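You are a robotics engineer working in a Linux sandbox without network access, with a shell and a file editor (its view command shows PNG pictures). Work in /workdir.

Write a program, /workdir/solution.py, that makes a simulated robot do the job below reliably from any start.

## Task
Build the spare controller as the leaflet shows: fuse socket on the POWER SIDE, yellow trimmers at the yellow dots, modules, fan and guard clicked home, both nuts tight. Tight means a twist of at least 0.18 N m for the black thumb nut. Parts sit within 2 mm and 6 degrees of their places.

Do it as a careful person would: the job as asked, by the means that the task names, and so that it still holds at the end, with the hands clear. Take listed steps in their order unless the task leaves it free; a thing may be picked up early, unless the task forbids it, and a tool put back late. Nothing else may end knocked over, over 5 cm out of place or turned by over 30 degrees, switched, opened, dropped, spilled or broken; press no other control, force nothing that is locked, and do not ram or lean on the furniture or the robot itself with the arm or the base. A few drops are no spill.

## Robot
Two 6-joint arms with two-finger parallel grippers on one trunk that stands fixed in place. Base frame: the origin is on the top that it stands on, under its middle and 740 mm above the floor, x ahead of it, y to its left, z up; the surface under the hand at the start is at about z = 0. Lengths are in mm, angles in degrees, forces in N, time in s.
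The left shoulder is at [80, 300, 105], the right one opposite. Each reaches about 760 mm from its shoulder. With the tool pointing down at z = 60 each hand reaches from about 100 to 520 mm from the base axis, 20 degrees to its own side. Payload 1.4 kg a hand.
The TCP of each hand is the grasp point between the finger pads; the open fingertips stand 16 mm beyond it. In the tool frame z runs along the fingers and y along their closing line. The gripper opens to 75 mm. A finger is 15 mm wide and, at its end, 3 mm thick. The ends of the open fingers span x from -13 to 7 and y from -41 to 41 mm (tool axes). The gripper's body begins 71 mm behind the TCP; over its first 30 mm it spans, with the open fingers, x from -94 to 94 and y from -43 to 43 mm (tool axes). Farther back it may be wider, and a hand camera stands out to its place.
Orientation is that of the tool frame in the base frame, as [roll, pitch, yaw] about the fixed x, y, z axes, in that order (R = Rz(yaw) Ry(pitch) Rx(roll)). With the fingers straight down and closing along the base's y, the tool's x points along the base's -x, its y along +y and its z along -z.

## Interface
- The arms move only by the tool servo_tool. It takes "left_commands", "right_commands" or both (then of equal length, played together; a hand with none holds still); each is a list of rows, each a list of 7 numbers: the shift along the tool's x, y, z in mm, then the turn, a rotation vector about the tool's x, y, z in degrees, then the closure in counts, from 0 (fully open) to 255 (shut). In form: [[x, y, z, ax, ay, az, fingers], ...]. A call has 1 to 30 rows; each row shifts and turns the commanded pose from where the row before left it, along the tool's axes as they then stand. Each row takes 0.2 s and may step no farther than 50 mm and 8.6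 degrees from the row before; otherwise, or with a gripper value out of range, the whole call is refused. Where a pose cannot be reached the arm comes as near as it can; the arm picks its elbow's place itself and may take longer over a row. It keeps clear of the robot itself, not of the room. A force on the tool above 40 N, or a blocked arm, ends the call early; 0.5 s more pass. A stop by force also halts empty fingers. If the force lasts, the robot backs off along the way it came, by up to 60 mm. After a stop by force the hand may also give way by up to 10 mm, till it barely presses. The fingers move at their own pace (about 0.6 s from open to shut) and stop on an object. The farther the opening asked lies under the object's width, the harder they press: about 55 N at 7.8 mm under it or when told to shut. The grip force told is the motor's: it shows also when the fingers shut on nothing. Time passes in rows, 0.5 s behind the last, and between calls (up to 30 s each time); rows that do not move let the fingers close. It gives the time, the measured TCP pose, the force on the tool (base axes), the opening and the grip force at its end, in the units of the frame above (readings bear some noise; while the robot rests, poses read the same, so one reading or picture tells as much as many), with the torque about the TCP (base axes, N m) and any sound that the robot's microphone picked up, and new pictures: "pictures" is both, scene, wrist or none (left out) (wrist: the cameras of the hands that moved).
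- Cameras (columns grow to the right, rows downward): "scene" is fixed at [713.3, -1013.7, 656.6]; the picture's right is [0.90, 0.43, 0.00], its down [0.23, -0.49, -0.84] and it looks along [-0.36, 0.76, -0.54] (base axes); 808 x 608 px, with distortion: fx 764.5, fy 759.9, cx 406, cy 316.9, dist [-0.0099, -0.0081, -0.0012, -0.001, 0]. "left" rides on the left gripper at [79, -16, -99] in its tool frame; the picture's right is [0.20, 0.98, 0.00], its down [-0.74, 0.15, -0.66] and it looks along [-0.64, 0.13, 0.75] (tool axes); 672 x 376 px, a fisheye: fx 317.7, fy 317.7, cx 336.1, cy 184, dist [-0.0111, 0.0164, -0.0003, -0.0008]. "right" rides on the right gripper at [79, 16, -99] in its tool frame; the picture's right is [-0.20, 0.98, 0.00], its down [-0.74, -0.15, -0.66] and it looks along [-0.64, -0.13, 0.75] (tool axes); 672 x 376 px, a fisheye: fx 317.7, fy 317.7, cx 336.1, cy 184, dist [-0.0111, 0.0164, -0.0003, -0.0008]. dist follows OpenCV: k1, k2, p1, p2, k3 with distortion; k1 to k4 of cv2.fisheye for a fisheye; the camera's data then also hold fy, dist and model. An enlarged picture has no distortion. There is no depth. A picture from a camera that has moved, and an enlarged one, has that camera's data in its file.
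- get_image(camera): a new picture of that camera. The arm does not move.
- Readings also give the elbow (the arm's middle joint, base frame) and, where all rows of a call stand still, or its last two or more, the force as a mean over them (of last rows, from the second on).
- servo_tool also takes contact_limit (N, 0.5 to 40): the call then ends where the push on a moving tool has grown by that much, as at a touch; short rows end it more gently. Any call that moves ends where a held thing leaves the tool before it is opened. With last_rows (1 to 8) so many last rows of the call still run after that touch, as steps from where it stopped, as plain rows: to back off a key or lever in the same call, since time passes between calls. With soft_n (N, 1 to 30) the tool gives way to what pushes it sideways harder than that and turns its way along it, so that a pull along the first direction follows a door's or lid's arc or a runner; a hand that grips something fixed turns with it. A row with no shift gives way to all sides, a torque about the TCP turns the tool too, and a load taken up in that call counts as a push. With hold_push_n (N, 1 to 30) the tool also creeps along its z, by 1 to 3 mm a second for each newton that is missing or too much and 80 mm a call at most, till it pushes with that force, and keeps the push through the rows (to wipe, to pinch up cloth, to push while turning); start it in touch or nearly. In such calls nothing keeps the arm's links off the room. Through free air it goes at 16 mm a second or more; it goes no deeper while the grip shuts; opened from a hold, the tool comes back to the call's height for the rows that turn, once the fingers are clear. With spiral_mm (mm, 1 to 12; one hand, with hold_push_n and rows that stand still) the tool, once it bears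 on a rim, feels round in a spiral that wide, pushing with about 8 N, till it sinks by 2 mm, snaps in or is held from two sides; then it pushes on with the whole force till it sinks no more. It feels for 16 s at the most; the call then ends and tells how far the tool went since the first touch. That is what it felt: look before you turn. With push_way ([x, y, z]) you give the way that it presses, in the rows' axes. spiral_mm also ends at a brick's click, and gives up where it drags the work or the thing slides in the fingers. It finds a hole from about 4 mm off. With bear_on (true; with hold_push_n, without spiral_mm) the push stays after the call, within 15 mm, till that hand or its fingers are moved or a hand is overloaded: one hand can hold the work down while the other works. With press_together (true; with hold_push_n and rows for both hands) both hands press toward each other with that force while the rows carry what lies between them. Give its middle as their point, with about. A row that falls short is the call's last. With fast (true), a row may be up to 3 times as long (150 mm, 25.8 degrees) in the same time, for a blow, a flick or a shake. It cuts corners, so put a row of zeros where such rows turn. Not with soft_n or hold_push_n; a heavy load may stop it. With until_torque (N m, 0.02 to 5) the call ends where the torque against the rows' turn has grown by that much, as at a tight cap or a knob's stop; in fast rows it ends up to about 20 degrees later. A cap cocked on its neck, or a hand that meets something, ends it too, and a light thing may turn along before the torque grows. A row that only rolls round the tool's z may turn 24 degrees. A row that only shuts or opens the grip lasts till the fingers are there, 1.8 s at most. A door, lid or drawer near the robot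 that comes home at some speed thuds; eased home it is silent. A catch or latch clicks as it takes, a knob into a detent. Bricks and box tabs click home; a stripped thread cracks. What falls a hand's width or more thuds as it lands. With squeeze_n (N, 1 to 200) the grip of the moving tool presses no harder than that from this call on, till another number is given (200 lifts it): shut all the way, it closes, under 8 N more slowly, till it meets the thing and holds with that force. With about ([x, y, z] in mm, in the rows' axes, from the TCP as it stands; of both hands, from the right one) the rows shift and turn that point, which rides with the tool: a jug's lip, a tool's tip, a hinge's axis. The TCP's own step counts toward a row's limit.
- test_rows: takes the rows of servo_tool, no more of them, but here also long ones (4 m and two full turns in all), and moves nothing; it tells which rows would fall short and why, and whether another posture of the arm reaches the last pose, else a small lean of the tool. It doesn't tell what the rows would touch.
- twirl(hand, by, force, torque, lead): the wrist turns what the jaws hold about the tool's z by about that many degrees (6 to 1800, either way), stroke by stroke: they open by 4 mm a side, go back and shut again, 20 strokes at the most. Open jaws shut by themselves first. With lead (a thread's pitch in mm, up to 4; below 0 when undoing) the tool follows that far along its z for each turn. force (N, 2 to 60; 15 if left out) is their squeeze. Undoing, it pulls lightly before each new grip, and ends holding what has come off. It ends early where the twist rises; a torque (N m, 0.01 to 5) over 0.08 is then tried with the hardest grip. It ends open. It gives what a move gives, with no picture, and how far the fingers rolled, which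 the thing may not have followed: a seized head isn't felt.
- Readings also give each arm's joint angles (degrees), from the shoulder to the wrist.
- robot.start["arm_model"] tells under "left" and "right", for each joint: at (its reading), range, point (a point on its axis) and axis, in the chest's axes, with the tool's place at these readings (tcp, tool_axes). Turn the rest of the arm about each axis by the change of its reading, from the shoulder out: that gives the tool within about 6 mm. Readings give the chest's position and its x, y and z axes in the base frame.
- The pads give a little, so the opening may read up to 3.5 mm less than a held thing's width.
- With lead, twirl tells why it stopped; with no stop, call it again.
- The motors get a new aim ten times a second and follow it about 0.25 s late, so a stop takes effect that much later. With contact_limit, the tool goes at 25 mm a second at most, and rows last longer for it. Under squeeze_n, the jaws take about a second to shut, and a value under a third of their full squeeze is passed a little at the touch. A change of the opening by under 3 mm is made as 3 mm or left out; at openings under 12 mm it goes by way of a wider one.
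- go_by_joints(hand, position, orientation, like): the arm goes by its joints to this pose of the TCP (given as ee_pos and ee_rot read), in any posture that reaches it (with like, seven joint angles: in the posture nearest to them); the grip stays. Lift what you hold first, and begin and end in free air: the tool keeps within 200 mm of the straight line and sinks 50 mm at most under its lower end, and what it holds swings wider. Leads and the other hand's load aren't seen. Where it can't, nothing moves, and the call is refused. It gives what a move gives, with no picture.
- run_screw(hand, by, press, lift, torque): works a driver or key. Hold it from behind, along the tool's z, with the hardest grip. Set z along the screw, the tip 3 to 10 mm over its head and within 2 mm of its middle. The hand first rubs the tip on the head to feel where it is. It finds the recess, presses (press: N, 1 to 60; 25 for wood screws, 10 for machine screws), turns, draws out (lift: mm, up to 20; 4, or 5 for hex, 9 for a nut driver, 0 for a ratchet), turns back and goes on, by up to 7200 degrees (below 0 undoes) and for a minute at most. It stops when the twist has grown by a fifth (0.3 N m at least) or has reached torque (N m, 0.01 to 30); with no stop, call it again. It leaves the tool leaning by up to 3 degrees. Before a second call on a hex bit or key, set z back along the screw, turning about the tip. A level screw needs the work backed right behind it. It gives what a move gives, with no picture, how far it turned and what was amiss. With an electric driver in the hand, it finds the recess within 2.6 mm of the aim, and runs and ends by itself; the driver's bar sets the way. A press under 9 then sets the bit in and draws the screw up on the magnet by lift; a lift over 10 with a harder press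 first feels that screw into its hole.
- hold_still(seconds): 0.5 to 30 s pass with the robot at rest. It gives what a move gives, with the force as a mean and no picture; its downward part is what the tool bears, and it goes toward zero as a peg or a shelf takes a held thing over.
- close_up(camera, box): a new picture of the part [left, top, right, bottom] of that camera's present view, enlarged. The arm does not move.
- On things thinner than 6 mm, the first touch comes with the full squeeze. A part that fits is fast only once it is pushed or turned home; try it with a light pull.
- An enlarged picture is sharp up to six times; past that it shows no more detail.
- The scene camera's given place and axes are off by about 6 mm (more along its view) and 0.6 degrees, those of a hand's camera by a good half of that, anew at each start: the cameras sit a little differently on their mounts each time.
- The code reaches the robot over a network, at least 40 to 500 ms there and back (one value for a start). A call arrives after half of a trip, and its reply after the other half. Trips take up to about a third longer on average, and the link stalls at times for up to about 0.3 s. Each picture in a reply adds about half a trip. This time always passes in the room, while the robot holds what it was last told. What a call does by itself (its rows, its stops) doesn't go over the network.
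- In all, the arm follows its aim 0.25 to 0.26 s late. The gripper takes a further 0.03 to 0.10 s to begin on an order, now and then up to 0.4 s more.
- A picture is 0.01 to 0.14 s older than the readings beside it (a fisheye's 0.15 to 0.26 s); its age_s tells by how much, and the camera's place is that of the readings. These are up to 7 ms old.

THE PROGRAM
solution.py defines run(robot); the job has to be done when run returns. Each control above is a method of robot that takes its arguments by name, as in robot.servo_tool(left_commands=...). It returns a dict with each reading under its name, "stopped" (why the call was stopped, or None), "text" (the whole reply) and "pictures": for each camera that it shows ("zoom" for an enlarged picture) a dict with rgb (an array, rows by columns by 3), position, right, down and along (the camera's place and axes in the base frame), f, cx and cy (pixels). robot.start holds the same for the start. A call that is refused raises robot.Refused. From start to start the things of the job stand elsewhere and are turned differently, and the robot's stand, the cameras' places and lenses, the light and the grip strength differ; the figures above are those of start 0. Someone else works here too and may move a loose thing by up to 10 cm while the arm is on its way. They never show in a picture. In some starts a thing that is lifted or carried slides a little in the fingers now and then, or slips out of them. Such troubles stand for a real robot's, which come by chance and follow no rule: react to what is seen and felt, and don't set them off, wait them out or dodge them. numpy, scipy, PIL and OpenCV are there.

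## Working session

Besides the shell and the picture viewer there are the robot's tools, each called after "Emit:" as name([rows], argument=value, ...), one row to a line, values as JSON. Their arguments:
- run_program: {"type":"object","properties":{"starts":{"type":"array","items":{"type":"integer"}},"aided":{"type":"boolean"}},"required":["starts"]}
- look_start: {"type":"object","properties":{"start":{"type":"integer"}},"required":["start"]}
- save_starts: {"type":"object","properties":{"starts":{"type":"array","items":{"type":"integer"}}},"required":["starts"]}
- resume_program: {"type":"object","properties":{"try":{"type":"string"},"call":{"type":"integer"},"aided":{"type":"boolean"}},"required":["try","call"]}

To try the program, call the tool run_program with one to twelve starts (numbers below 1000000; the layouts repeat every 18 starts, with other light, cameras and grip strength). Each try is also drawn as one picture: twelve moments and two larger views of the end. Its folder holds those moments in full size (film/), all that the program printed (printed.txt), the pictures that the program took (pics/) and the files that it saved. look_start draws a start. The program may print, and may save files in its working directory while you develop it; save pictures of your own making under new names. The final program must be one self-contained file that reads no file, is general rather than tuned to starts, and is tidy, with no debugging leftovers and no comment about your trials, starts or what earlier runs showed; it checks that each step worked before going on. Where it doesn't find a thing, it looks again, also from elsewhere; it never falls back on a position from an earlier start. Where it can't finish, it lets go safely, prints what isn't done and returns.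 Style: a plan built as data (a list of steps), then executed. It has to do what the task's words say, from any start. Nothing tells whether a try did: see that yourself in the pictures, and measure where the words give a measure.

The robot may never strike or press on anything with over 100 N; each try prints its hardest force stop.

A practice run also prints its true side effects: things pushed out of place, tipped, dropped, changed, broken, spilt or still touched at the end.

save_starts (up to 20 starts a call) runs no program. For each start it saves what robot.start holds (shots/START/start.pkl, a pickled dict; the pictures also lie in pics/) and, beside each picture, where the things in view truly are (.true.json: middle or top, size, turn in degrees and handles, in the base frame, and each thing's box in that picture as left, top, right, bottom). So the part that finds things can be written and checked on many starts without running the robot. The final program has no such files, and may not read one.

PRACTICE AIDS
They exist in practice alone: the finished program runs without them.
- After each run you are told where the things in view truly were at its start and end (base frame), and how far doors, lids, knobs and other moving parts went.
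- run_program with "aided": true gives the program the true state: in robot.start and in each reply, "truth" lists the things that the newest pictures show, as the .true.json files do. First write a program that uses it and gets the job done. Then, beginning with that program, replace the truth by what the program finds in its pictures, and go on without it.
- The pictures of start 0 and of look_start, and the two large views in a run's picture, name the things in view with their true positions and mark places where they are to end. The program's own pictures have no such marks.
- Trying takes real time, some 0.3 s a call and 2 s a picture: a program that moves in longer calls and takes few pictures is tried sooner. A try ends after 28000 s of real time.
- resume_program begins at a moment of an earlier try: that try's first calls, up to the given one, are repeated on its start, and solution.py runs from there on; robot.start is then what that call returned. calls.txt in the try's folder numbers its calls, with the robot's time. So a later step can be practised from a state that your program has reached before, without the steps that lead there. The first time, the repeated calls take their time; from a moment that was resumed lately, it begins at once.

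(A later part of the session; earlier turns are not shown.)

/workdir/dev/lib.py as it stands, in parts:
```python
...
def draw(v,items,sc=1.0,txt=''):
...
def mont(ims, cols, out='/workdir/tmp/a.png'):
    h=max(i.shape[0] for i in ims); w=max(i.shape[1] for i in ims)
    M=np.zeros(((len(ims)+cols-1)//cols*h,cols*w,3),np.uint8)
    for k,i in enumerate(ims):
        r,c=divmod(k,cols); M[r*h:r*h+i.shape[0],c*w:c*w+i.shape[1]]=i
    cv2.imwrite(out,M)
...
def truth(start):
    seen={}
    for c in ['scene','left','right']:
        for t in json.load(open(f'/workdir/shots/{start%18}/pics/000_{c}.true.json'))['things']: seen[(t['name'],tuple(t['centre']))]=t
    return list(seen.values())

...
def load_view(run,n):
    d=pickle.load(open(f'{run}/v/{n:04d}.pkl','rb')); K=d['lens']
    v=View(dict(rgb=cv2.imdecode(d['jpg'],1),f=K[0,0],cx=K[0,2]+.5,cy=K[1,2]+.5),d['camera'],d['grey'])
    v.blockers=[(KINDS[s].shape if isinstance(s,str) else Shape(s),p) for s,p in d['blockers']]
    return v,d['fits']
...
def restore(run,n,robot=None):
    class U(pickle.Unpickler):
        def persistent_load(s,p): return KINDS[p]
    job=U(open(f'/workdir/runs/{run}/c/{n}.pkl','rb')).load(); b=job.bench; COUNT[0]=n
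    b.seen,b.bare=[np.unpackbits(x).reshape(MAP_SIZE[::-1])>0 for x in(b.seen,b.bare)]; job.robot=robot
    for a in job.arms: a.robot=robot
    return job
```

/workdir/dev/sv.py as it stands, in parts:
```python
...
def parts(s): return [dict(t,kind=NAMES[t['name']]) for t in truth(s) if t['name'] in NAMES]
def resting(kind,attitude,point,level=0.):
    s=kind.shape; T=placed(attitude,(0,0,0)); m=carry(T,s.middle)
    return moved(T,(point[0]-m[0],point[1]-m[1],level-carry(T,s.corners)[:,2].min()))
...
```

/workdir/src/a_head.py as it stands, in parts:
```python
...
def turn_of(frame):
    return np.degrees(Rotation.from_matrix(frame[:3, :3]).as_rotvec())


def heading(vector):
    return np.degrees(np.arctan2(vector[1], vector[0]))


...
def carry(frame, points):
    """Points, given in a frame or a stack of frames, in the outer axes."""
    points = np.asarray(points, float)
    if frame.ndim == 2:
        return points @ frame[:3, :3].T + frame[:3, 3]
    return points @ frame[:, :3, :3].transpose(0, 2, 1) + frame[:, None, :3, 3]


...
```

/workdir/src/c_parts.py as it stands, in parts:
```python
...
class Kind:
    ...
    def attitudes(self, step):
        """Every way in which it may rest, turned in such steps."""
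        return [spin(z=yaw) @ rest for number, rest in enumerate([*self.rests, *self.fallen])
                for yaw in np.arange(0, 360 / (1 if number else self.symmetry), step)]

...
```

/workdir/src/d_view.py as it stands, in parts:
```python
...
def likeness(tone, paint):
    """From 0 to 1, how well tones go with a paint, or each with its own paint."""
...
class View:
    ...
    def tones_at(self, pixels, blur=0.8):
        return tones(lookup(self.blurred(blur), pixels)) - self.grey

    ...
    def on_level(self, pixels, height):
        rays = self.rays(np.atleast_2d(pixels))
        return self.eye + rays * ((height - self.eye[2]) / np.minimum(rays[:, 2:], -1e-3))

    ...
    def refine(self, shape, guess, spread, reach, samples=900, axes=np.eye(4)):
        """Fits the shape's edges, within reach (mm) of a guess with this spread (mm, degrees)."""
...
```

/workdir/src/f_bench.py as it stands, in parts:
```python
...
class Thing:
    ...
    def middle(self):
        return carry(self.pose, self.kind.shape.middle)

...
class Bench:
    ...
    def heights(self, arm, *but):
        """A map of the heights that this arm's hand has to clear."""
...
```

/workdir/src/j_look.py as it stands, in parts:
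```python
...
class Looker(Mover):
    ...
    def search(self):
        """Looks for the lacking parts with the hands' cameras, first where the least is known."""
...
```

```bash
cd /workdir; cat src/l_fit.py src/m_job.py dev/lib.py dev/sv.py
```

```text
# ---------------------------------------------------------------- fitting

NUT_TORQUE, THREAD_PITCH = 0.26, 1.0


@dataclass
class Step:
    """One part to be fitted."""
    title: str
    part: str
    host: str           # what it goes on
    seat: tuple         # its place in the host's frame
    fasten: str         # how it goes home: it rests, clicks or screws
    mouth: float        # how far above its place it first meets what guides it
    headroom: float     # how far above its place it clears everything
    tilt: float = 6     # how far the hand may lean


def module(title, part, socket):
    return Step(title, part, "board", (*socket, BOARD_TOP), "click", SOCKET_TOP - BOARD_TOP, 30)


PLAN = [
    Step("board", "board", "base", (0, 0, POST_TOP), "rest", 42, 70, tilt=25),
    *[module(f"driver {number}", "driver", socket) for number, socket in enumerate(DRIVER_SOCKETS, 1)],
    module("radio", "radio", RADIO_SOCKET),
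    module("terminal block", "terminal block", TERMINAL_SOCKET),
    module("fuse", "fuse", FUSE_SOCKET),
    Step("hood", "hood", "base", (0, 0, RIM), "rest", STUD_TOP - RIM - HOOD_TOP + 3, 62, tilt=25),
    Step("fan", "fan", "hood", (0, 0, HOOD_TOP), "click", 9.7, 22, tilt=10),
    Step("guard", "guard", "hood", (0, 0, HOOD_TOP + 19.2), "click", 3, 18, tilt=10),
    *[Step(f"nut {number}", "nut", "hood", (x, 0, HOOD_TOP), "screw", STUD_TOP - RIM - HOOD_TOP, 30, tilt=1)
      for number, x in enumerate(both(STUD_X), 1)],
]


class Fitter(Handler):
    """Puts a held part on its seat."""

    def goal(self, step):
        seat = self.bench.one(step.host).pose @ pose(step.seat)
        return Goal([seat @ turn for turn in KINDS[step.part].turns], step.headroom, step.tilt)

    def over(self, arm, seat, height):
        """The joints that hold the part at a height over its seat."""
        return arm.solve(seat @ pose(height * UP) @ inv(arm.hold))

    def height(self, arm, seat):
        return (inv(seat) @ arm.tool @ arm.hold)[2, 3]

    def lower(self, arm, seat, start, end):
        heights = np.linspace(start, end, 1 + int(np.ceil(abs(start - end) / 4)))
        self.go(arm, [self.over(arm, seat, height) for height in heights], stride=6)

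    def look_again(self, arm, step, seat):
        """Measures the hold, and gives the seat as the hand's camera sees it from where it is."""
        host = self.bench.one(step.host)
        inner = nearest(KINDS[step.part], host.pose @ pose(step.seat), seat)
        self.sense_hold(arm)
        seat = self.sight(arm, host, 6, (2, 0.7)) @ inv(host.pose) @ inner
        DEV("line up", data=offset(np.eye(4), inv(seat) @ arm.tool @ arm.hold))
        return seat

    def enter(self, arm, step, seat):
        """Takes the part into its mouth; gives its seat."""
        self.travel(arm, self.over(arm, seat, step.headroom))
        seat = self.look_again(arm, step, seat)
        self.lower(arm, seat, step.headroom, step.mouth + 4)
        for _ in range(3):
            seat = self.look_again(arm, step, seat)
            self.lower(arm, seat, step.mouth + 4, step.mouth + 2.5)
            arm.settle(self.over(arm, seat, step.mouth + 2.5), 0.7)
            DEV("before", data=offset(np.eye(4), inv(seat) @ arm.tool @ arm.hold))
            self.lower(arm, seat, step.mouth, step.mouth - 6.5)
            DEV("enter", data=np.r_[offset(np.eye(4), inv(seat) @ arm.tool @ arm.hold), arm.read("ft_force")])
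            if self.height(arm, seat) < step.mouth - 3:
                return seat
            self.lower(arm, seat, step.mouth + 7, step.mouth + 4)
        self.lower(arm, seat, step.mouth + 1, step.mouth)
        self.press(arm, seat, 8, spiral_mm=4)
        arm.relax()
        if self.height(arm, seat) > step.mouth - 2:
            raise Trouble(f"the {step.part} does not go in")
        return seat

    def press(self, arm, seat, force, **options):
        way = -seat[:3, 2] @ arm.tool[:3, :3]
        arm.send([np.zeros(6)] * 8, hold_push_n=force, push_way=way.tolist(), **options)
        DEV("pushed", data=np.r_[offset(np.eye(4), inv(seat) @ arm.tool @ arm.hold), force, arm.read("ft_force")])

    def rest(self, arm, seat):
        self.lower(arm, seat, self.height(arm, seat), 5)
        self.touch_down(arm, seat @ inv(arm.hold))

    def click(self, arm, seat):
        for force in (18, 24, 30, 30):
            if arm.snapped:
                return
            self.press(arm, seat, force)
        if not arm.snapped:
            raise Trouble(f"the {arm.held.kind.name} does not click home")

    def check(self, arm, step, thing):
        """Makes sure by a look that a part sits in its place."""
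        host = self.bench.one(step.host)
        seen = self.sight(arm, thing, 4, (2, 1.5))
        seat = self.sight(arm, host, 6, (2, 0.7)) @ pose(step.seat)
        miss = offset(np.eye(4), inv(nearest(thing.kind, seat, seen)) @ seen)
        DEV("CHECK " + step.title, data=miss)
        thing.pose = seen
        if norm(miss[:2]) > 3 or abs(miss[2]) > 4 or norm(miss[3:]) > 6:
            raise Trouble(f"the {step.part} does not sit in its place")
        thing.pose, thing.seated, thing.error = nearest(thing.kind, host.pose @ pose(step.seat), seen), True, 1.0


# ---------------------------------------------------------------- the job

class Job(Fitter):
    """Works through the plan, and starts a step afresh when something goes wrong in it."""

    def find(self, thing):
        """A loose thing of this one's kind, as a close look shows it."""
        for _ in range(3):
            found = self.inspect(thing)
            if found:
                return found
            if thing in self.bench.things:
                self.bench.things.remove(thing)
            self.look_for(thing.kind.name, thing.middle)
            thing = min(self.bench.loose(thing.kind.name), key=lambda each: norm(each.middle - thing.middle))
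        raise Trouble(f"the {thing.kind.name} is not to be made out")

    def take(self, thing, goal, direct):
        """Picks a thing up as the first stage of its way to the goal."""
        route = Route(self.bench, thing, goal, self.random, direct)
        if route.cost == np.inf:
            raise Trouble(f"the {thing.kind.name} cannot be taken hold of")
        DEV("route " + thing.kind.name + " " + route.room.arm.name, data=np.r_[route.cost, route.gap, route.grip.width, tilt_of(thing.pose @ route.approach), thing.middle])
        self.route = route
        self.pick(thing, route)
        return route.room.arm

    def fetch(self, step):
        """Gets a part for this step into a hand, held so that it can be fitted; gives arm and seat."""
        goal = self.goal(step)
        thing = min(self.bench.loose(step.part), key=lambda each: norm(each.middle - goal.poses[0][:3, 3]))
        for _ in range(6):
            thing = self.find(thing)
            arm = self.take(thing, goal, direct=True)
            costs = goal.costs(self.route.room, [Grip(inv(arm.hold), self.route.grip.width)], give=1.5)[:, 0]
            if costs.min() < np.inf:
                return arm, goal.poses[costs.argmin()]
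            self.set_down(arm, self.route.stopover(arm.hold))
        raise Trouble(f"the {step.part} cannot be brought into a fit hold")

    def clear_way(self, step):
        """Takes out whatever else lies in or on the work."""
        base = self.bench.one("base")
        while strays := [thing for thing in self.bench.loose() if base.spans(thing.middle) and thing.kind.name != step.part]:
            thing = self.find(strays[0])
            if base.spans(thing.middle):
                arm = self.take(thing, self.any_goal(thing), direct=False)
                self.set_down(arm, self.route.stopover(arm.hold))

    def any_goal(self, thing):
        """Where a thing is to go in the end."""
        step = next(step for step in PLAN if step.part == thing.kind.name)
        seat = self.bench.one("base").pose @ pose((*step.seat[:2], 30))
        return Goal([seat @ turn for turn in thing.kind.turns], step.headroom, step.tilt)

    def fit(self, step):
        self.clear_way(step)
        arm, seat = self.fetch(step)
        checkpoint(self, step.title + " held")
        thing, arm.snapped = arm.held, False
        seat = self.enter(arm, step, seat)
        {"rest": self.rest, "click": self.click}[step.fasten](arm, seat)
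        self.let_go(arm)
        self.check(arm, step, thing)
        checkpoint(self, step.title + " done")
"""loads the source pieces into one namespace"""
import glob,os,re,time
T0=time.time()
def source(upto='z'):
    return ''.join(open(f).read() for f in sorted(glob.glob('/workdir/src/*.py')) if os.path.basename(f)[0]<=upto)
COUNT=[0]; LAST=[0]; LOG=[]
def DEV(tag,view=None,fits=(),data=None,quiet=False):
    if quiet is None: LAST[0]=data; return
    if tag=='set down': data=np.r_[data,LAST[0]]
    txt=tag+' '+' '.join(f'{f.edges:.2f}x{f.paints:.2f}/{f.shown:.2f}' for s,f in fits if f.spread is not None or len(fits)==1)
    n=COUNT[0]
    if view is not None and not quiet and os.path.basename(os.getcwd())!='workdir':
        os.makedirs('v',exist_ok=True)
        cv2.imwrite(f'v/{n:04d}_{tag.replace(" ","_")}.jpg',draw(view,[(s,f.pose,c) for (s,f),c in zip(fits,[(0,255,255),(0,0,255)]+[(0,255,255)]*20)],1,f'{n} '+txt),[1,88])
        pickle.dump(dict(n=n,tag=tag,lens=view.lens,camera=view.camera,grey=view.grey,fits=[(NAMEOF.get(id(s)),f.pose) for s,f in fits],blockers=[(NAMEOF.get(id(s),s.solids),p) for s,p in view.blockers if s is not BACKDROP and s is not STAND and s not in ARM_LINKS],jpg=cv2.imencode('.jpg',np.uint8(view.rgb.clip(0,255)),[1,96])[1]),open(f'v/{n:04d}.pkl','wb'))
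    line=f'{n} {txt} '+(f'[wall {time.time()-T0:.0f} cpu {time.process_time():.0f}] ' if tag.startswith('CHECKP') else '')+('' if data is None else data if isinstance(data,str) else np.array2string(np.asarray(data,float),precision=1 if np.abs(data).max()>20 else 2,separator=' '))
    if os.path.basename(os.getcwd())!='workdir': open('log.txt','a').write(line+'\n')
    elif not quiet: print(line)
exec(compile(source(os.environ.get('UPTO','z')),'solution_src','exec'))
import pickle,sys,time,json
np.set_printoptions(precision=2,suppress=True,linewidth=200)
def draw(v,items,sc=1.0,txt=''):
    im=cv2.resize(np.uint8(v.rgb[...,::-1].clip(0,255)),None,fx=sc,fy=sc,interpolation=cv2.INTER_AREA if sc<1 else cv2.INTER_CUBIC)
    for shape,T,col in items:
        e,s,a,p,_=v.outline(shape,T,2500)
        if len(e)==0: continue
        px=(v.project(carry(T,shape.edge_points(e,s,carry(inv(T),v.eye))))+.5)*sc-.5
        for u,w in np.round(px).astype(int):
            if 0<=w<im.shape[0] and 0<=u<im.shape[1]: im[w,u]=col
    for k,t in enumerate(txt.split('\n')): cv2.putText(im,t,(3,13+14*k),0,.45,(255,255,255),1)
    return im
def mont(ims, cols, out='/workdir/tmp/a.png'):
    h=max(i.shape[0] for i in ims); w=max(i.shape[1] for i in ims)
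    M=np.zeros(((len(ims)+cols-1)//cols*h,cols*w,3),np.uint8)
    for k,i in enumerate(ims):
        r,c=divmod(k,cols); M[r*h:r*h+i.shape[0],c*w:c*w+i.shape[1]]=i
    cv2.imwrite(out,M)
def readT(r,h):
    T=pose(r[h+'_ee_pos']); T[:3,:3]=Rotation.from_euler('xyz',r[h+'_ee_rot'],degrees=True).as_matrix(); return T
def whites(start):
    d=pickle.load(open(f'/workdir/shots/{start}/start.pkl','rb'))
    return {c:grey_tone(p['rgb']) for c,p in d['pictures'].items()}
def truth(start):
    seen={}
    for c in ['scene','left','right']:
        for t in json.load(open(f'/workdir/shots/{start%18}/pics/000_{c}.true.json'))['things']: seen[(t['name'],tuple(t['centre']))]=t
    return list(seen.values())

NAMEOF={id(k.shape):n for n,k in KINDS.items()}
def load_view(run,n):
    d=pickle.load(open(f'{run}/v/{n:04d}.pkl','rb')); K=d['lens']
    v=View(dict(rgb=cv2.imdecode(d['jpg'],1),f=K[0,0],cx=K[0,2]+.5,cy=K[1,2]+.5),d['camera'],d['grey'])
    v.blockers=[(KINDS[s].shape if isinstance(s,str) else Shape(s),p) for s,p in d['blockers']]
    return v,d['fits']
class Counted:
    """counts the calls, and logs what was heard"""
    def __init__(s,robot): s.robot=robot; s.start=robot.start; s.Refused=robot.Refused
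    def __getattr__(s,name):
        f=getattr(s.robot,name)
        def call(**k):
            r=f(**k); COUNT[0]+=1
            open('replies.txt','a').write(f'--- {COUNT[0]} {name} { {a:(b if not a.endswith("commands") else len(b)) for a,b in k.items()} }\n{r["text"]}\n')
            if name not in('close_up','get_image'):
                x=[l for l in r['text'].split('\n') if not re.match(r'(time_s|(left|right)_[a-z_ ]+:|chest|(left|right) joints allow)',l) and l.strip()]
                if x or r['stopped']: DEV('   >',data=name+' '+' | '.join(x)[:330]+(f" STOPPED {r['stopped']}"[:150] if r['stopped'] else ''))
            return r
        return call
def checkpoint(job,tag):
    r=job.robot; job.robot=None
    for a in job.arms: a.robot=None; a.reply={k:v for k,v in a.reply.items() if k!='pictures'}
    b=job.bench; seen,bare=b.seen,b.bare; b.seen,b.bare=np.packbits(seen),np.packbits(bare)
    class P(pickle.Pickler):
        def persistent_id(s,o): return o.name if isinstance(o,Kind) else None
    os.makedirs('c',exist_ok=True); P(open(f'c/{COUNT[0]}.pkl','wb')).dump(job)
    b.seen,b.bare=seen,bare; job.robot=r
    for a in job.arms: a.robot=r
    DEV('CHECKPOINT '+tag)
def restore(run,n,robot=None):
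    class U(pickle.Unpickler):
        def persistent_load(s,p): return KINDS[p]
    job=U(open(f'/workdir/runs/{run}/c/{n}.pkl','rb')).load(); b=job.bench; COUNT[0]=n
    b.seen,b.bare=[np.unpackbits(x).reshape(MAP_SIZE[::-1])>0 for x in(b.seen,b.bare)]; job.robot=robot
    for a in job.arms: a.robot=robot
    return job
from lib import *
def load_survey(s):
    f=glob.glob(f'/workdir/runs/01[01]_start{s}/survey.pkl')[0]
    return pickle.load(open(f,'rb'))
def mosaic(scene,tiles,zoom=2.5):
    cam=camera_pose(scene); size=(np.array(scene['rgb'].shape[1::-1])*zoom).astype(int)
    K=lambda p,z=1:np.array([[p['f']*z,0,p['cx']*z-.5],[0,p['f']*z,p['cy']*z-.5],[0,0,1]])
    out=np.zeros((size[1],size[0],3),np.uint8)
    for t in tiles:
        H=K(scene,zoom)@cam[:3,:3].T@camera_pose(t)[:3,:3]@inv(K(t))
        small=cv2.warpPerspective(scene['rgb'],K(t,.1)@inv(K(scene)),(80,60),flags=cv2.INTER_LINEAR,borderMode=cv2.BORDER_REPLICATE)
        gain=np.median(small.sum(2)/(cv2.resize(t['rgb'],(80,60),interpolation=cv2.INTER_AREA).sum(2)+1.))
        cv2.warpPerspective(cv2.convertScaleAbs(t['rgb'],alpha=gain),H,tuple(size),out,cv2.INTER_LINEAR,cv2.BORDER_TRANSPARENT)
    return dict(rgb=out,f=scene['f']*zoom,cx=scene['cx']*zoom,cy=scene['cy']*zoom),cam
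def view(s):
    d=load_survey(s); p,cam=mosaic(d['scene'],d['tiles'])
    g=grey_tone(d['scene']['rgb']); p['rgb']=evenly_lit(p['rgb'],g)
    return View(p,cam,g),d
NAMES={'circuit board':'board','blue hood':'hood','motor driver':'driver','red fuse':'fuse','terminal block':'terminal block','radio module':'radio','black fan':'fan','white fan guard':'guard','black thumb nut':'nut'}
def parts(s): return [dict(t,kind=NAMES[t['name']]) for t in truth(s) if t['name'] in NAMES]
def resting(kind,attitude,point,level=0.):
    s=kind.shape; T=placed(attitude,(0,0,0)); m=carry(T,s.middle)
    return moved(T,(point[0]-m[0],point[1]-m[1],level-carry(T,s.corners)[:,2].min()))
def locate(v,kind,point,reach,level=0.,keep=6,step=15):
    g=[resting(kind,spin(z=y)@r,point,level) for i,r in enumerate(kind.rests) for y in np.arange(0,360/(kind.symmetry if i==0 else 1),step)]
    c=v.search(kind.shape,g,reach,keep)
    f=[v.refine(kind.shape,T,(8,8,2,2,2,15),2+kind.shape.radius/10,300) for sc,T in c]
    return max(f,key=lambda f:f.score),c[0][0]

class Stub: pass
def offline_bench(s):
    v,d=view(s); r=Stub(); r.start=d['start']; arms=[Arm(r,h) for h in('left','right')]
    for a in arms:
        T=a.tool_at(d['joints'][a.name]); a.reply=dict(a.reply); a.reply[a.name+'_ee_pos']=T[:3,3]; a.reply[a.name+'_ee_rot']=Rotation.from_matrix(T[:3,:3]).as_euler('xyz',degrees=True)
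    return Bench(arms),v
def saved_bench(s):
    b,v=offline_bench(s); T,seen,bare=pickle.load(open(f'/workdir/tmp/bench{s}.pkl','rb'))
    b.things=[Thing(KINDS[n],P,1.5) for n,P in T]; b.seen,b.bare=[np.unpackbits(x).reshape(b.seen.shape)>0 for x in(seen,bare)]
    B=b.one('base')
    if carry(inv(B.pose),b.one('leaflet').middle)[1]<0: B.pose=B.pose@spin(z=180)
    for a in b.arms:
        T=a.tool_at(np.array([135*a.side,0,55,85,0,0.])); a.reply[a.name+'_ee_pos']=T[:3,3]; a.reply[a.name+'_ee_rot']=Rotation.from_matrix(T[:3,:3]).as_euler('xyz',degrees=True)
    return b
```

```bash
cd /workdir; tail -8 runs/024_start11/log.txt | cut -c1-250; ls runs/024_start11/v | tail -4; cat tmp/p1.py
```

```text
444 sight radio 0.93x0.80/0.94 [ 0.56  0.17  2.32 -0.86 -0.05 -0.21]
445 sight board 0.92x0.83/0.43 [-1.24 -0.5   1.4  -0.06 -0.11  0.42]
445 CHECK radio  [-0.11  0.07  1.43 -0.58 -1.53 -0.5 ]
445 CHECKPOINT radio done  [wall 626 cpu 109] 
450 lag  [ 0.01  0.24  0.47 -0.78 -0.25  0.12]
452 spot terminal block 0.62x0.91/1.00 [464.4 -43.3  11.3  -3.5]
452 spot nut 0.66x0.91/1.00 [442.7  15.5   7.4  -0.7]
452 survey  [470.8 -43.1  11.6]
0445.pkl
0445_sight_board.jpg
0452.pkl
0452_survey.jpg
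import sys; sys.path.insert(0,'/workdir/dev')
from sv import *
rng=np.random.default_rng(0); z=POST_TOP+BOARD_TOP
STEPS=[('board',(0,0,POST_TOP),70,25)]+[('driver',(*p,z),25,6) for p in DRIVER_SOCKETS]+[('radio',(*RADIO_SOCKET,z),25,50),('terminal block',(*TERMINAL_SOCKET,z),25,50),('fuse',(*FUSE_SOCKET,z),25,50),('hood',(0,0,RIM),60,25),('fan',(0,0,RIM+HOOD_TOP),20,10),('guard',(0,0,RIM+HOOD_TOP+19.2),15,10),('nut',(68,0,66),10,1),('nut',(-68,0,66),10,1)]
for s in eval(sys.argv[1]):
    b=saved_bench(s); B=b.one('base').pose; out=[]; t0=time.time()
    for x in b.things:
        if x.kind.pinches and (abs(carry(inv(B),x.middle)[:2])<(83,53)).all():
            r=Route(b,x,Goal([]),rng); out.append(f'evict {r.cost:.1f}'); x.pose=r.stops[-1][0]
    for n,p,head,tilt in STEPS:
        L=[x for x in b.all(n) if not x.seated]
        if not L: out.append(n[:3]+' -'); continue
        x=L[0]; g=Goal([B@pose(p)@t for t in x.kind.turns],head,tilt); r=Route(b,x,g,rng)
        out.append(f'{n[:3]} {r.cost:.1f}'+(r.room.arm.name[0] if r.cost<99 else f'!!{min(norm(x.middle[:2]-a.foot[:2]) for a in b.arms):.0f},{r.worth.min():.1f}'))
        x.pose=g.poses[0]; x.seated=True; x.error=.5
    print(s,f'{time.time()-t0:.0f}s',' '.join(out),flush=True)
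```

View /workdir/runs/024_start11/v/0452_survey.jpg

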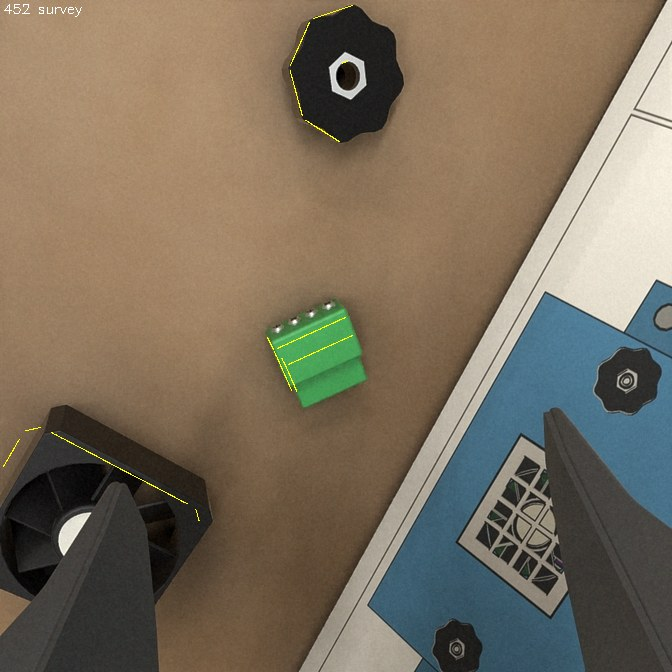

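```bash
cd /workdir; cat > tmp/q1.py <<'E'
import sys; sys.path.insert(0,'/workdir/dev')
from sv import *
job=restore('024_start11',445)
b=job.bench
for t in b.things: print(t.kind.name, t.middle.round(0), t.seated, turn_of(t.pose).round(0))
for t in parts(11): print(t['kind'],t['centre'],t.get('size'),t.get('turn'))
h=b.heights(b.arms[0])
im=cv2.applyColorMap(np.uint8(np.clip(h*4,0,255)),cv2.COLORMAP_TURBO)[400:1600,300:1300][::-1]
cv2.imwrite('tmp/a.png',im)
E
python3 tmp/q1.py
```

```text
base [290.  48.  33.] True [  0.   0. -90.]
leaflet [584.  47. 132.] False [ -0.  -0. -90.]
hood [380. 348.  22.] False [-0. -0. 98.]
tray [ 285. -198.    6.] False [-0. -0. 90.]
rail [268. 328.   6.] False [ 0. -0. -0.]
rail [268. 238.   6.] False [ 0. -0.  0.]
fuse [357. -67.   4.] False [ 38. 100. 103.]
terminal block [471. -43.  12.] False [-159.  -74.    0.]
guard [ 378. -342.    5.] False [-0. -0. 22.]
board [290.  48.  19.] True [  0.   0. -90.]
driver [317. 100.  23.] True [  0.   0. -90.]
driver [317.  74.  23.] True [  0.   0. -90.]
nut [444.  21.   7.] False [-0. -0. -2.]
nut [411.  99.   7.] False [ 0. -0. 22.]
driver [317.  48.  23.] True [  0.   0. -90.]
driver [317.  22.  23.] True [  0.   0. -90.]
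driver [317.  -4.  23.] True [  0.   0. -90.]
fan [ 424. -115.   10.] False [ 0.  0. 80.]
radio [258.   2.  21.] True [  0.   0. -90.]
board [138.0, 111.0, 10.0] [156.0, 96.0, 20.0] None
hood [385.0, 349.0, 23.0] [166.0, 106.0, 45.0] None
driver [463.0, -218.0, 8.0] [16.0, 22.0, 24.0] None
driver [234.0, -72.0, 8.0] [16.0, 22.0, 24.0] None
driver [149.0, -6.0, 8.0] [16.0, 22.0, 24.0] None
driver [460.0, -285.0, 8.0] [16.0, 22.0, 24.0] None
driver [103.0, -56.0, 8.0] [16.0, 22.0, 24.0] None
fuse [361.0, -64.0, 4.0] [19.0, 7.0, 21.0] None
terminal block [475.0, -39.0, 7.0] [22.0, 13.0, 22.0] None
radio [155.0, -110.0, 8.0] [25.0, 16.0, 20.0] None
fan [436.0, -109.0, 10.0] [50.0, 50.0, 20.0] None
guard [382.0, -337.0, 5.0] [56.0, 56.0, 10.0] None
nut [418.0, 102.0, 8.0] [27.0, 27.0, 15.0] None
nut [451.0, 23.0, 8.0] [27.0, 27.0, 15.0] None
```

```bash
cd /workdir; cat > tmp/q2.py <<'E'
import sys; sys.path.insert(0,'/workdir/dev')
from sv import *
v,fits=load_view('runs/024_start11',452)
v.blockers=[(s,p) for s,p in v.blockers if s is not TERMINAL]
kind=KINDS['terminal block']
pt=np.array([464.4,-43.3,0])
px=np.array([316,352.]); pt=v.on_level(px,10)[0]; print(pt)
g=[kind.resting(a,pt,0) for a in kind.attitudes(15)]
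R=v.search(kind.shape,g,.8*kind.shape.radius)
ims=[]
for sc,T in R[:14]:
    f=v.refine(kind.shape,T,(8,8,4,3,3,15),1.5+kind.shape.radius/10,300)
    f2=v.refine(kind.shape,f.pose,(8,8,4,3,3,15),1.5)
    print(round(sc,3),T[2,:3].round(1),round(heading(T[:3,0])),f'{f.edges:.2f} {f.paints:.2f} | {f2.edges:.2f} {f2.paints:.2f}',carry(f2.pose,kind.shape.middle))
    ims.append(draw(v,[(kind.shape,f2.pose,(0,0,255))],3)[850:1280,740:1160])
mont(ims[:12],4)
E
python3 tmp/q2.py
```

```text
[464.52 -44.03  10.  ]
0.55 [ 0.  0. -1.] 45 0.76 0.90 | 0.70 0.91 [464.22 -43.07   7.5 ]
0.55 [ 0.  0. -1.] -135 0.56 0.96 | 0.63 0.96 [464.71 -43.48   7.5 ]
0.55 [ 0.  0. -1.] 60 0.51 0.96 | 0.53 0.96 [466.42 -45.14   8.04]
0.55 [ 0.  0. -1.] -120 0.54 0.96 | 0.52 0.97 [466.47 -45.15   7.92]
0.548 [-1.  0.  0.] 45 0.51 0.85 | 0.51 0.85 [463.85 -42.42  10.51]
0.547 [0. 1. 0.] 45 0.53 0.88 | 0.51 0.89 [467.19 -45.4    3.07]
0.545 [0. 1. 0.] 135 0.60 0.82 | 0.60 0.82 [467.42 -45.7    5.95]
0.517 [0. 1. 0.] 60 0.56 0.89 | 0.50 0.89 [467.27 -45.44   2.85]
0.515 [ 0.  0. -1.] 30 0.52 0.95 | 0.53 0.96 [465.35 -44.14   7.91]
0.515 [ 0.  0. -1.] -150 0.41 0.89 | 0.48 0.88 [463.14 -43.24  11.65]
0.515 [-1.  0.  0.] -120 0.46 0.82 | 0.46 0.83 [466.44 -44.48  11.03]
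0.514 [ 0.  0. -1.] 75 0.31 0.91 | 0.32 0.90 [466.56 -43.16  11.39]
0.514 [ 0.  0. -1.] -105 0.31 0.91 | 0.30 0.91 [466.9  -43.3   11.89]
0.501 [0. 1. 0.] 30 0.47 0.84 | 0.46 0.84 [466.05 -45.51   7.32]
```

View /workdir/tmp/a.png

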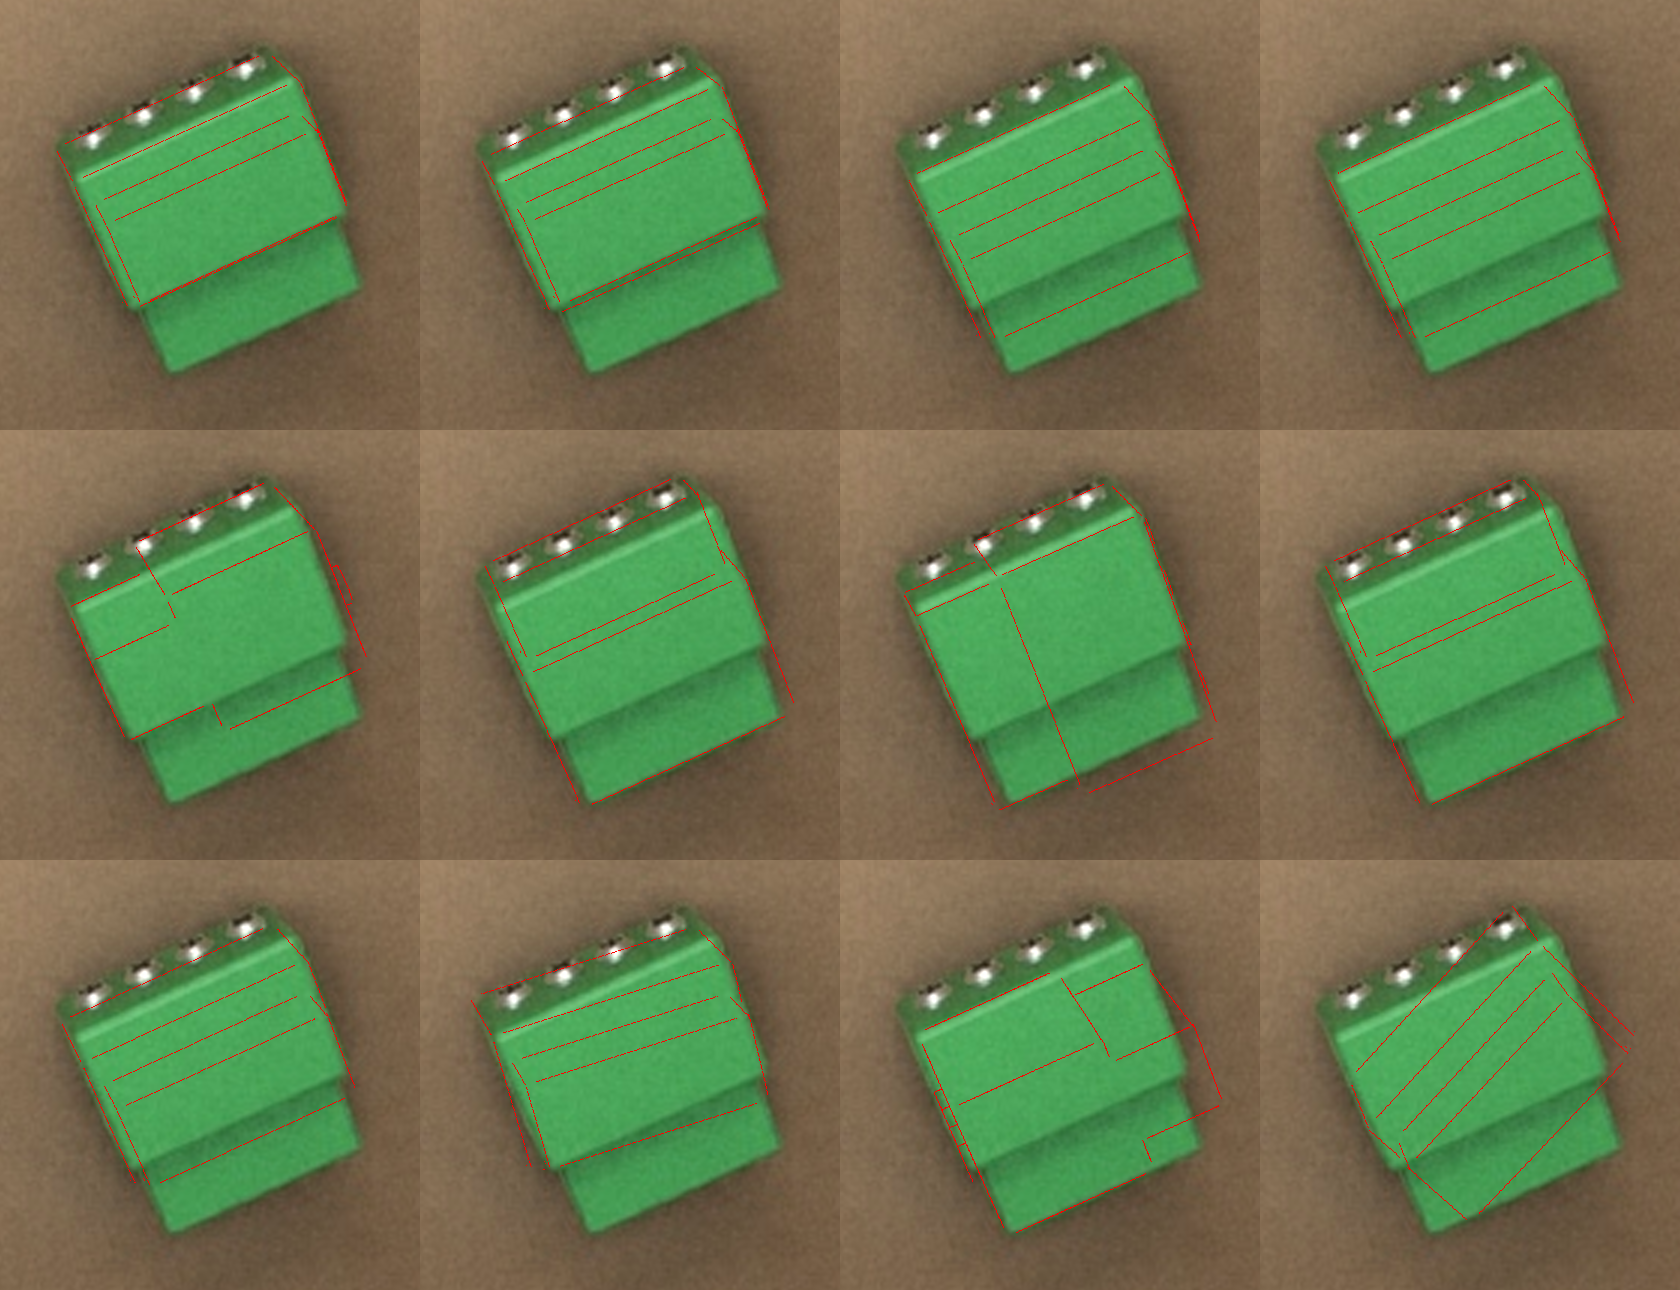

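```bash
cd /workdir; cat > tmp/q2.py <<'E'
import sys; sys.path.insert(0,'/workdir/dev')
from sv import *
v,fits=load_view('runs/024_start11',452)
v.blockers=[(s,p) for s,p in v.blockers if s is not TERMINAL]
kind=KINDS['terminal block']
px=np.array([316,352.]); pt=v.on_level(px,10)[0]; print(pt, v.eye, v.grey)
g=[kind.resting(a,pt,0) for a in kind.attitudes(15)]
R=v.search(kind.shape,g,.8*kind.shape.radius)
ims=[]
for i,(sc,T) in enumerate(R):
    if T[2,1]>.9 and abs(heading(T[:3,0])+135)<20:
        f=v.refine(kind.shape,T,(8,8,4,3,3,15),1.5+kind.shape.radius/10,300)
        f2=v.refine(kind.shape,f.pose,(8,8,4,3,3,15),1.5)
        print(i,round(sc,3),T[2,:3].round(1),round(heading(T[:3,0])),f'{f.edges:.2f} {f.paints:.2f} | {f2.edges:.2f} {f2.paints:.2f}',carry(f2.pose,kind.shape.middle))
        ims.append(draw(v,[(kind.shape,f2.pose,(0,0,255)),(kind.shape,T,(255,0,0))],3)[850:1280,740:1160])
L=likeness(v.tone,PAINT['green']); ims.append(cv2.resize(np.uint8(L*255),None,fx=3,fy=3)[850:1280,740:1160,None].repeat(3,2))
mont(ims[:12],4)
print(json.dumps([t for t in truth(11) if 'term' in t['name']]))
E
python3 tmp/q2.py
```

```text
[464.52 -44.03  10.  ] [403.86  -7.84 216.46] [ 4.86 -0.01 -0.01]
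23 0.488 [0. 1. 0.] -135 0.74 0.84 | 0.73 0.85 [466.99 -45.48   3.63]
54 0.405 [0. 1. 0.] -120 0.76 0.84 | 0.77 0.84 [466.7  -45.31   4.4 ]
57 0.39 [0. 1. 0.] -150 0.73 0.84 | 0.77 0.84 [466.76 -45.34   4.25]
[{"name": "terminal block", "centre": [475.0, -39.0, 7.0], "size": [22.0, 13.0, 22.0], "yaw": -132.0, "tilt": 90, "foot_top_z": [0.0, 13.0], "box": [591, 123, 618, 156]}]
```

View /workdir/tmp/a.png

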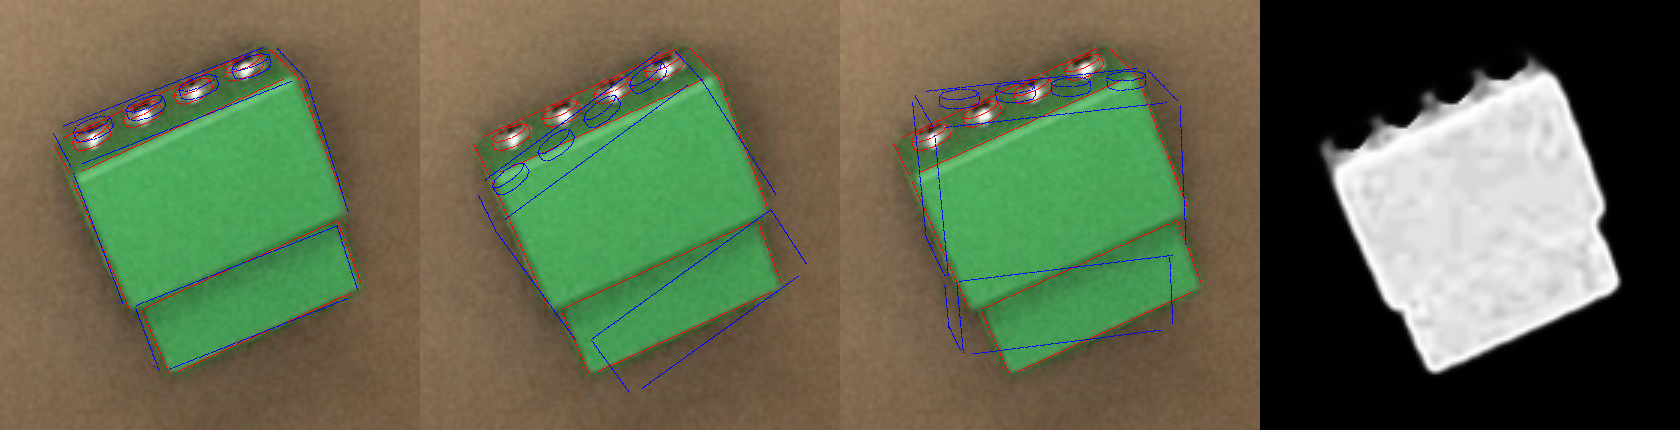

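```bash
cd /workdir; cat > tmp/q3.py <<'E'
import sys; sys.path.insert(0,'/workdir/dev')
from sv import *
v,fits=load_view('runs/024_start11',452)
for p in [(75,150),(170,110),(220,90),(280,65),(200,180),(230,265),(250,310)]:
    x=np.array([(740+p[0])/3,(850+p[1])/3]); t=v.tones_at(x[None],.6)[0]; print(p,t,np.degrees(np.arctan2(t[2],t[1]))%360,norm(t[1:]))
E
python3 tmp/q3.py; cat dev/ba2.py; cat tmp/z4.py
```

```text
(75, 150) [-0.33 -0.27 -0.45] 239.11752 0.5231007
(170, 110) [-0.37 -0.36 -0.51] 234.4469 0.6210838
(220, 90) [-0.44 -0.42 -0.57] 233.22879 0.7074364
(280, 65) [-0.31 -0.25 -0.47] 241.89566 0.52892154
(200, 180) [-0.11 -0.73 -0.55] 216.83276 0.9138067
(230, 265) [-0.4  -0.77 -0.6 ] 217.89502 0.9786222
(250, 310) [-0.2  -0.76 -0.57] 216.90912 0.9473361
"""fit of model dimensions over saved views; 'known' views keep their depth"""
from lib import *
def corr(v,S,T,reach,n=1500):
    edge,share,across,paints,shown=v.outline(S,T,n)
    px=v.project(carry(T,S.edge_points(edge,share,carry(inv(T),v.eye))))
    gaps,merits,st=v.find_edges(px,across,paints,reach)
    k=(merits/(1+(gaps/(.6*reach))**2)).argmax(1); r=np.arange(len(k))
    return edge,share,across,px+gaps[r,k][:,None]*across,st[r,k]*np.where(paints[:,0]!=paints[:,1],1,.5)
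def resid(v,S,T,c):
    edge,share,across,found,w=c
    return ((v.project(carry(T,S.edge_points(edge,share,carry(inv(T),v.eye))))-found)*across).sum(1)
def bundle(f,p,free,views,Ts,known,reaches=(.9,.6,.4,.3,.3),prior=.7):
    p=dict(p); Ts=list(Ts); T0=list(Ts); p0=dict(p)
    for reach in reaches:
        S=f(p); R=[max(3,reach*v.scale(T[:3,3])) for v,T in zip(views,Ts)]; C=[corr(v,S,T,r) for v,T,r in zip(views,Ts,R)]
        for it in range(3):
            S=f(p); Ss=[f({**p,k:p[k]+.02}) for k in free]; n=len(free); N=n+6*len(views)
            H=np.zeros((N,N)); g=np.zeros(N); piv=pose(f(p0).middle); tot=[]
            for i,(v,T,c) in enumerate(zip(views,Ts,C)):
                r=resid(v,S,T,c)
                J=np.array([(resid(v,s,T,c)-r)/.02 for s in Ss]+[(resid(v,S,nudged(T@piv,e*.02)@inv(piv),c)-r)/.02 for e in np.eye(6)]).T
                tol=.35*R[i]; w=c[4]/(1+(r/tol)**2)**2*100/len(r)/tol**2
                idx=np.r_[np.arange(n),n+6*i+np.arange(6)]
                H[np.ix_(idx,idx)]+=J.T*w@J; g[idx]-=J.T@(w*r); tot.append(np.average(abs(r)<tol,weights=c[4]))
                ray=(T@piv)[:3,3]-v.eye; ray/=norm(ray); P=np.eye(6)*.05
                if known[i]: P[:3,:3]+=np.outer(ray,ray)/known[i]**2; P[3:,3:]+=np.eye(3)/.5**2
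                k=n+6*i+np.arange(6); H[np.ix_(k,k)]+=P; g[k]+=P@offset(T@piv,T0[i]@piv)
            H[:n,:n]+=np.eye(n)/prior**2; g[:n]+=np.array([p0[k]-p[k] for k in free])/prior**2
            d=np.linalg.solve(H,g)
            for k,x in zip(free,d): p[k]=float(p[k]+x)
            Ts=[nudged(T@piv,d[n+6*i:n+6*i+6])@inv(piv) for i,T in enumerate(Ts)]
    sd=np.sqrt(np.diag(inv(H)))[:n]
    print(' '.join(f'{k}={p[k]:.2f}({p[k]-p0[k]:+.2f}±{s:.2f})' for k,s in zip(free,sd))); print(np.array(tot))
    return p,Ts
def along(v,S,T,dz):
    ray=carry(T,S.middle)-v.eye; return moved(T,ray*dz/ray[2])
import sys; sys.path.insert(0,'/workdir/dev')
from ba2 import *
def f(p):
    g=lambda *k:[p[x] for x in k]
    return Shape([box(span(p['px']),span(p['py']),(0,p['z0']),"black",p['pr']),box(span(p['bx']),span(p['by']),g('z0','z1'),"purple",0.3),
    box(span(p['sx']),g('y0','y1'),(p['z1'],14.1),"metal"),
    *[box(span(p['f'],x),g('y0','y1'),g('z1','top'),"metal",p['fr']) for x in np.linspace(-p['sx']+p['f'],p['sx']-p['f'],5)],
    box(span(p['tx']),g('t0','t1'),g('z1','tz'),"yellow",0.5)])
p=dict(px=6,py=8.5,pr=1.,z0=9,z1=11.1,bx=8,by=11,sx=6.65,y0=-4.2,y1=10,f=.7,fr=.2,top=24.1,tx=3.1,t0=-10.7,t1=-5.8,tz=15.2)
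V,T,K=[],[],[]
v,fs=load_view('runs/020_start11',162); w,fb=load_view('runs/020_start11',163); V.append(v); T.append(fb[0][1]@pose((-52.2,26.9,3))); K.append(.3)
for n in(156,184,205,212):
    v,fs=load_view('runs/021_start11',n); h=(inv(fs[1][1])@fs[0][1])[2,3]-1.6; V.append(v); T.append(along(v,DRIVER,fs[0][1],6.6-h)); K.append(.4)
for run,n in(('019',105),('020',105),('020',128),('020',137),('020',139),('020',114)):
    v,fs=load_view(f'runs/{run}_start11',n); V.append(v); T.append(along(v,DRIVER,fs[0][1],-2)); K.append(0)
p.update(sx=6.86,y0=-4.06,y1=10.1,f=.73,fr=.05,top=24.3,tx=3.5,t0=-10.6,t1=-5.4,z1=11.1,pr=.7)
rng=np.random.default_rng(0); S=f(p)
for i in range(5,11):
    piv=pose(S.middle); fits=[V[i].refine(S,nudged(T[i]@piv,rng.normal(size=6)*(1.5,1.5,1.5,1,1,1))@inv(piv),(2,2),1,400) for k in range(25)]
    fits.sort(key=lambda g:-g.edges); print(i,[(round(g.edges,2),round(g.paints,2),offset(T[i]@piv,g.pose@piv)[:3].round(1).tolist()) for g in fits[:9:2]]); T[i]=fits[0].pose
q,Ts=bundle(f,p,[k for k in p if k not in('top','z0','pr','fr')],V,T,K)
S=f(q); ims=[]
for i in(0,1,6,7,9,10):
    v=V[i]; c=v.project(carry(Ts[i],S.middle)); sc=7/v.scale(Ts[i][:3,3])*2; im=draw(v,[(S,Ts[i],(0,255,255))],sc); c=(c*sc).astype(int)
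    ims.append(im[max(c[1]-230,0):c[1]+230,max(c[0]-220,0):c[0]+220])
mont(ims,3)
for v,a,b in zip(V,T,Ts): g=v.refine(S,b,(3,2),1); print(offset(a,b),round(g.score,2),offset(b@pose(S.middle),g.pose@pose(S.middle)))
```

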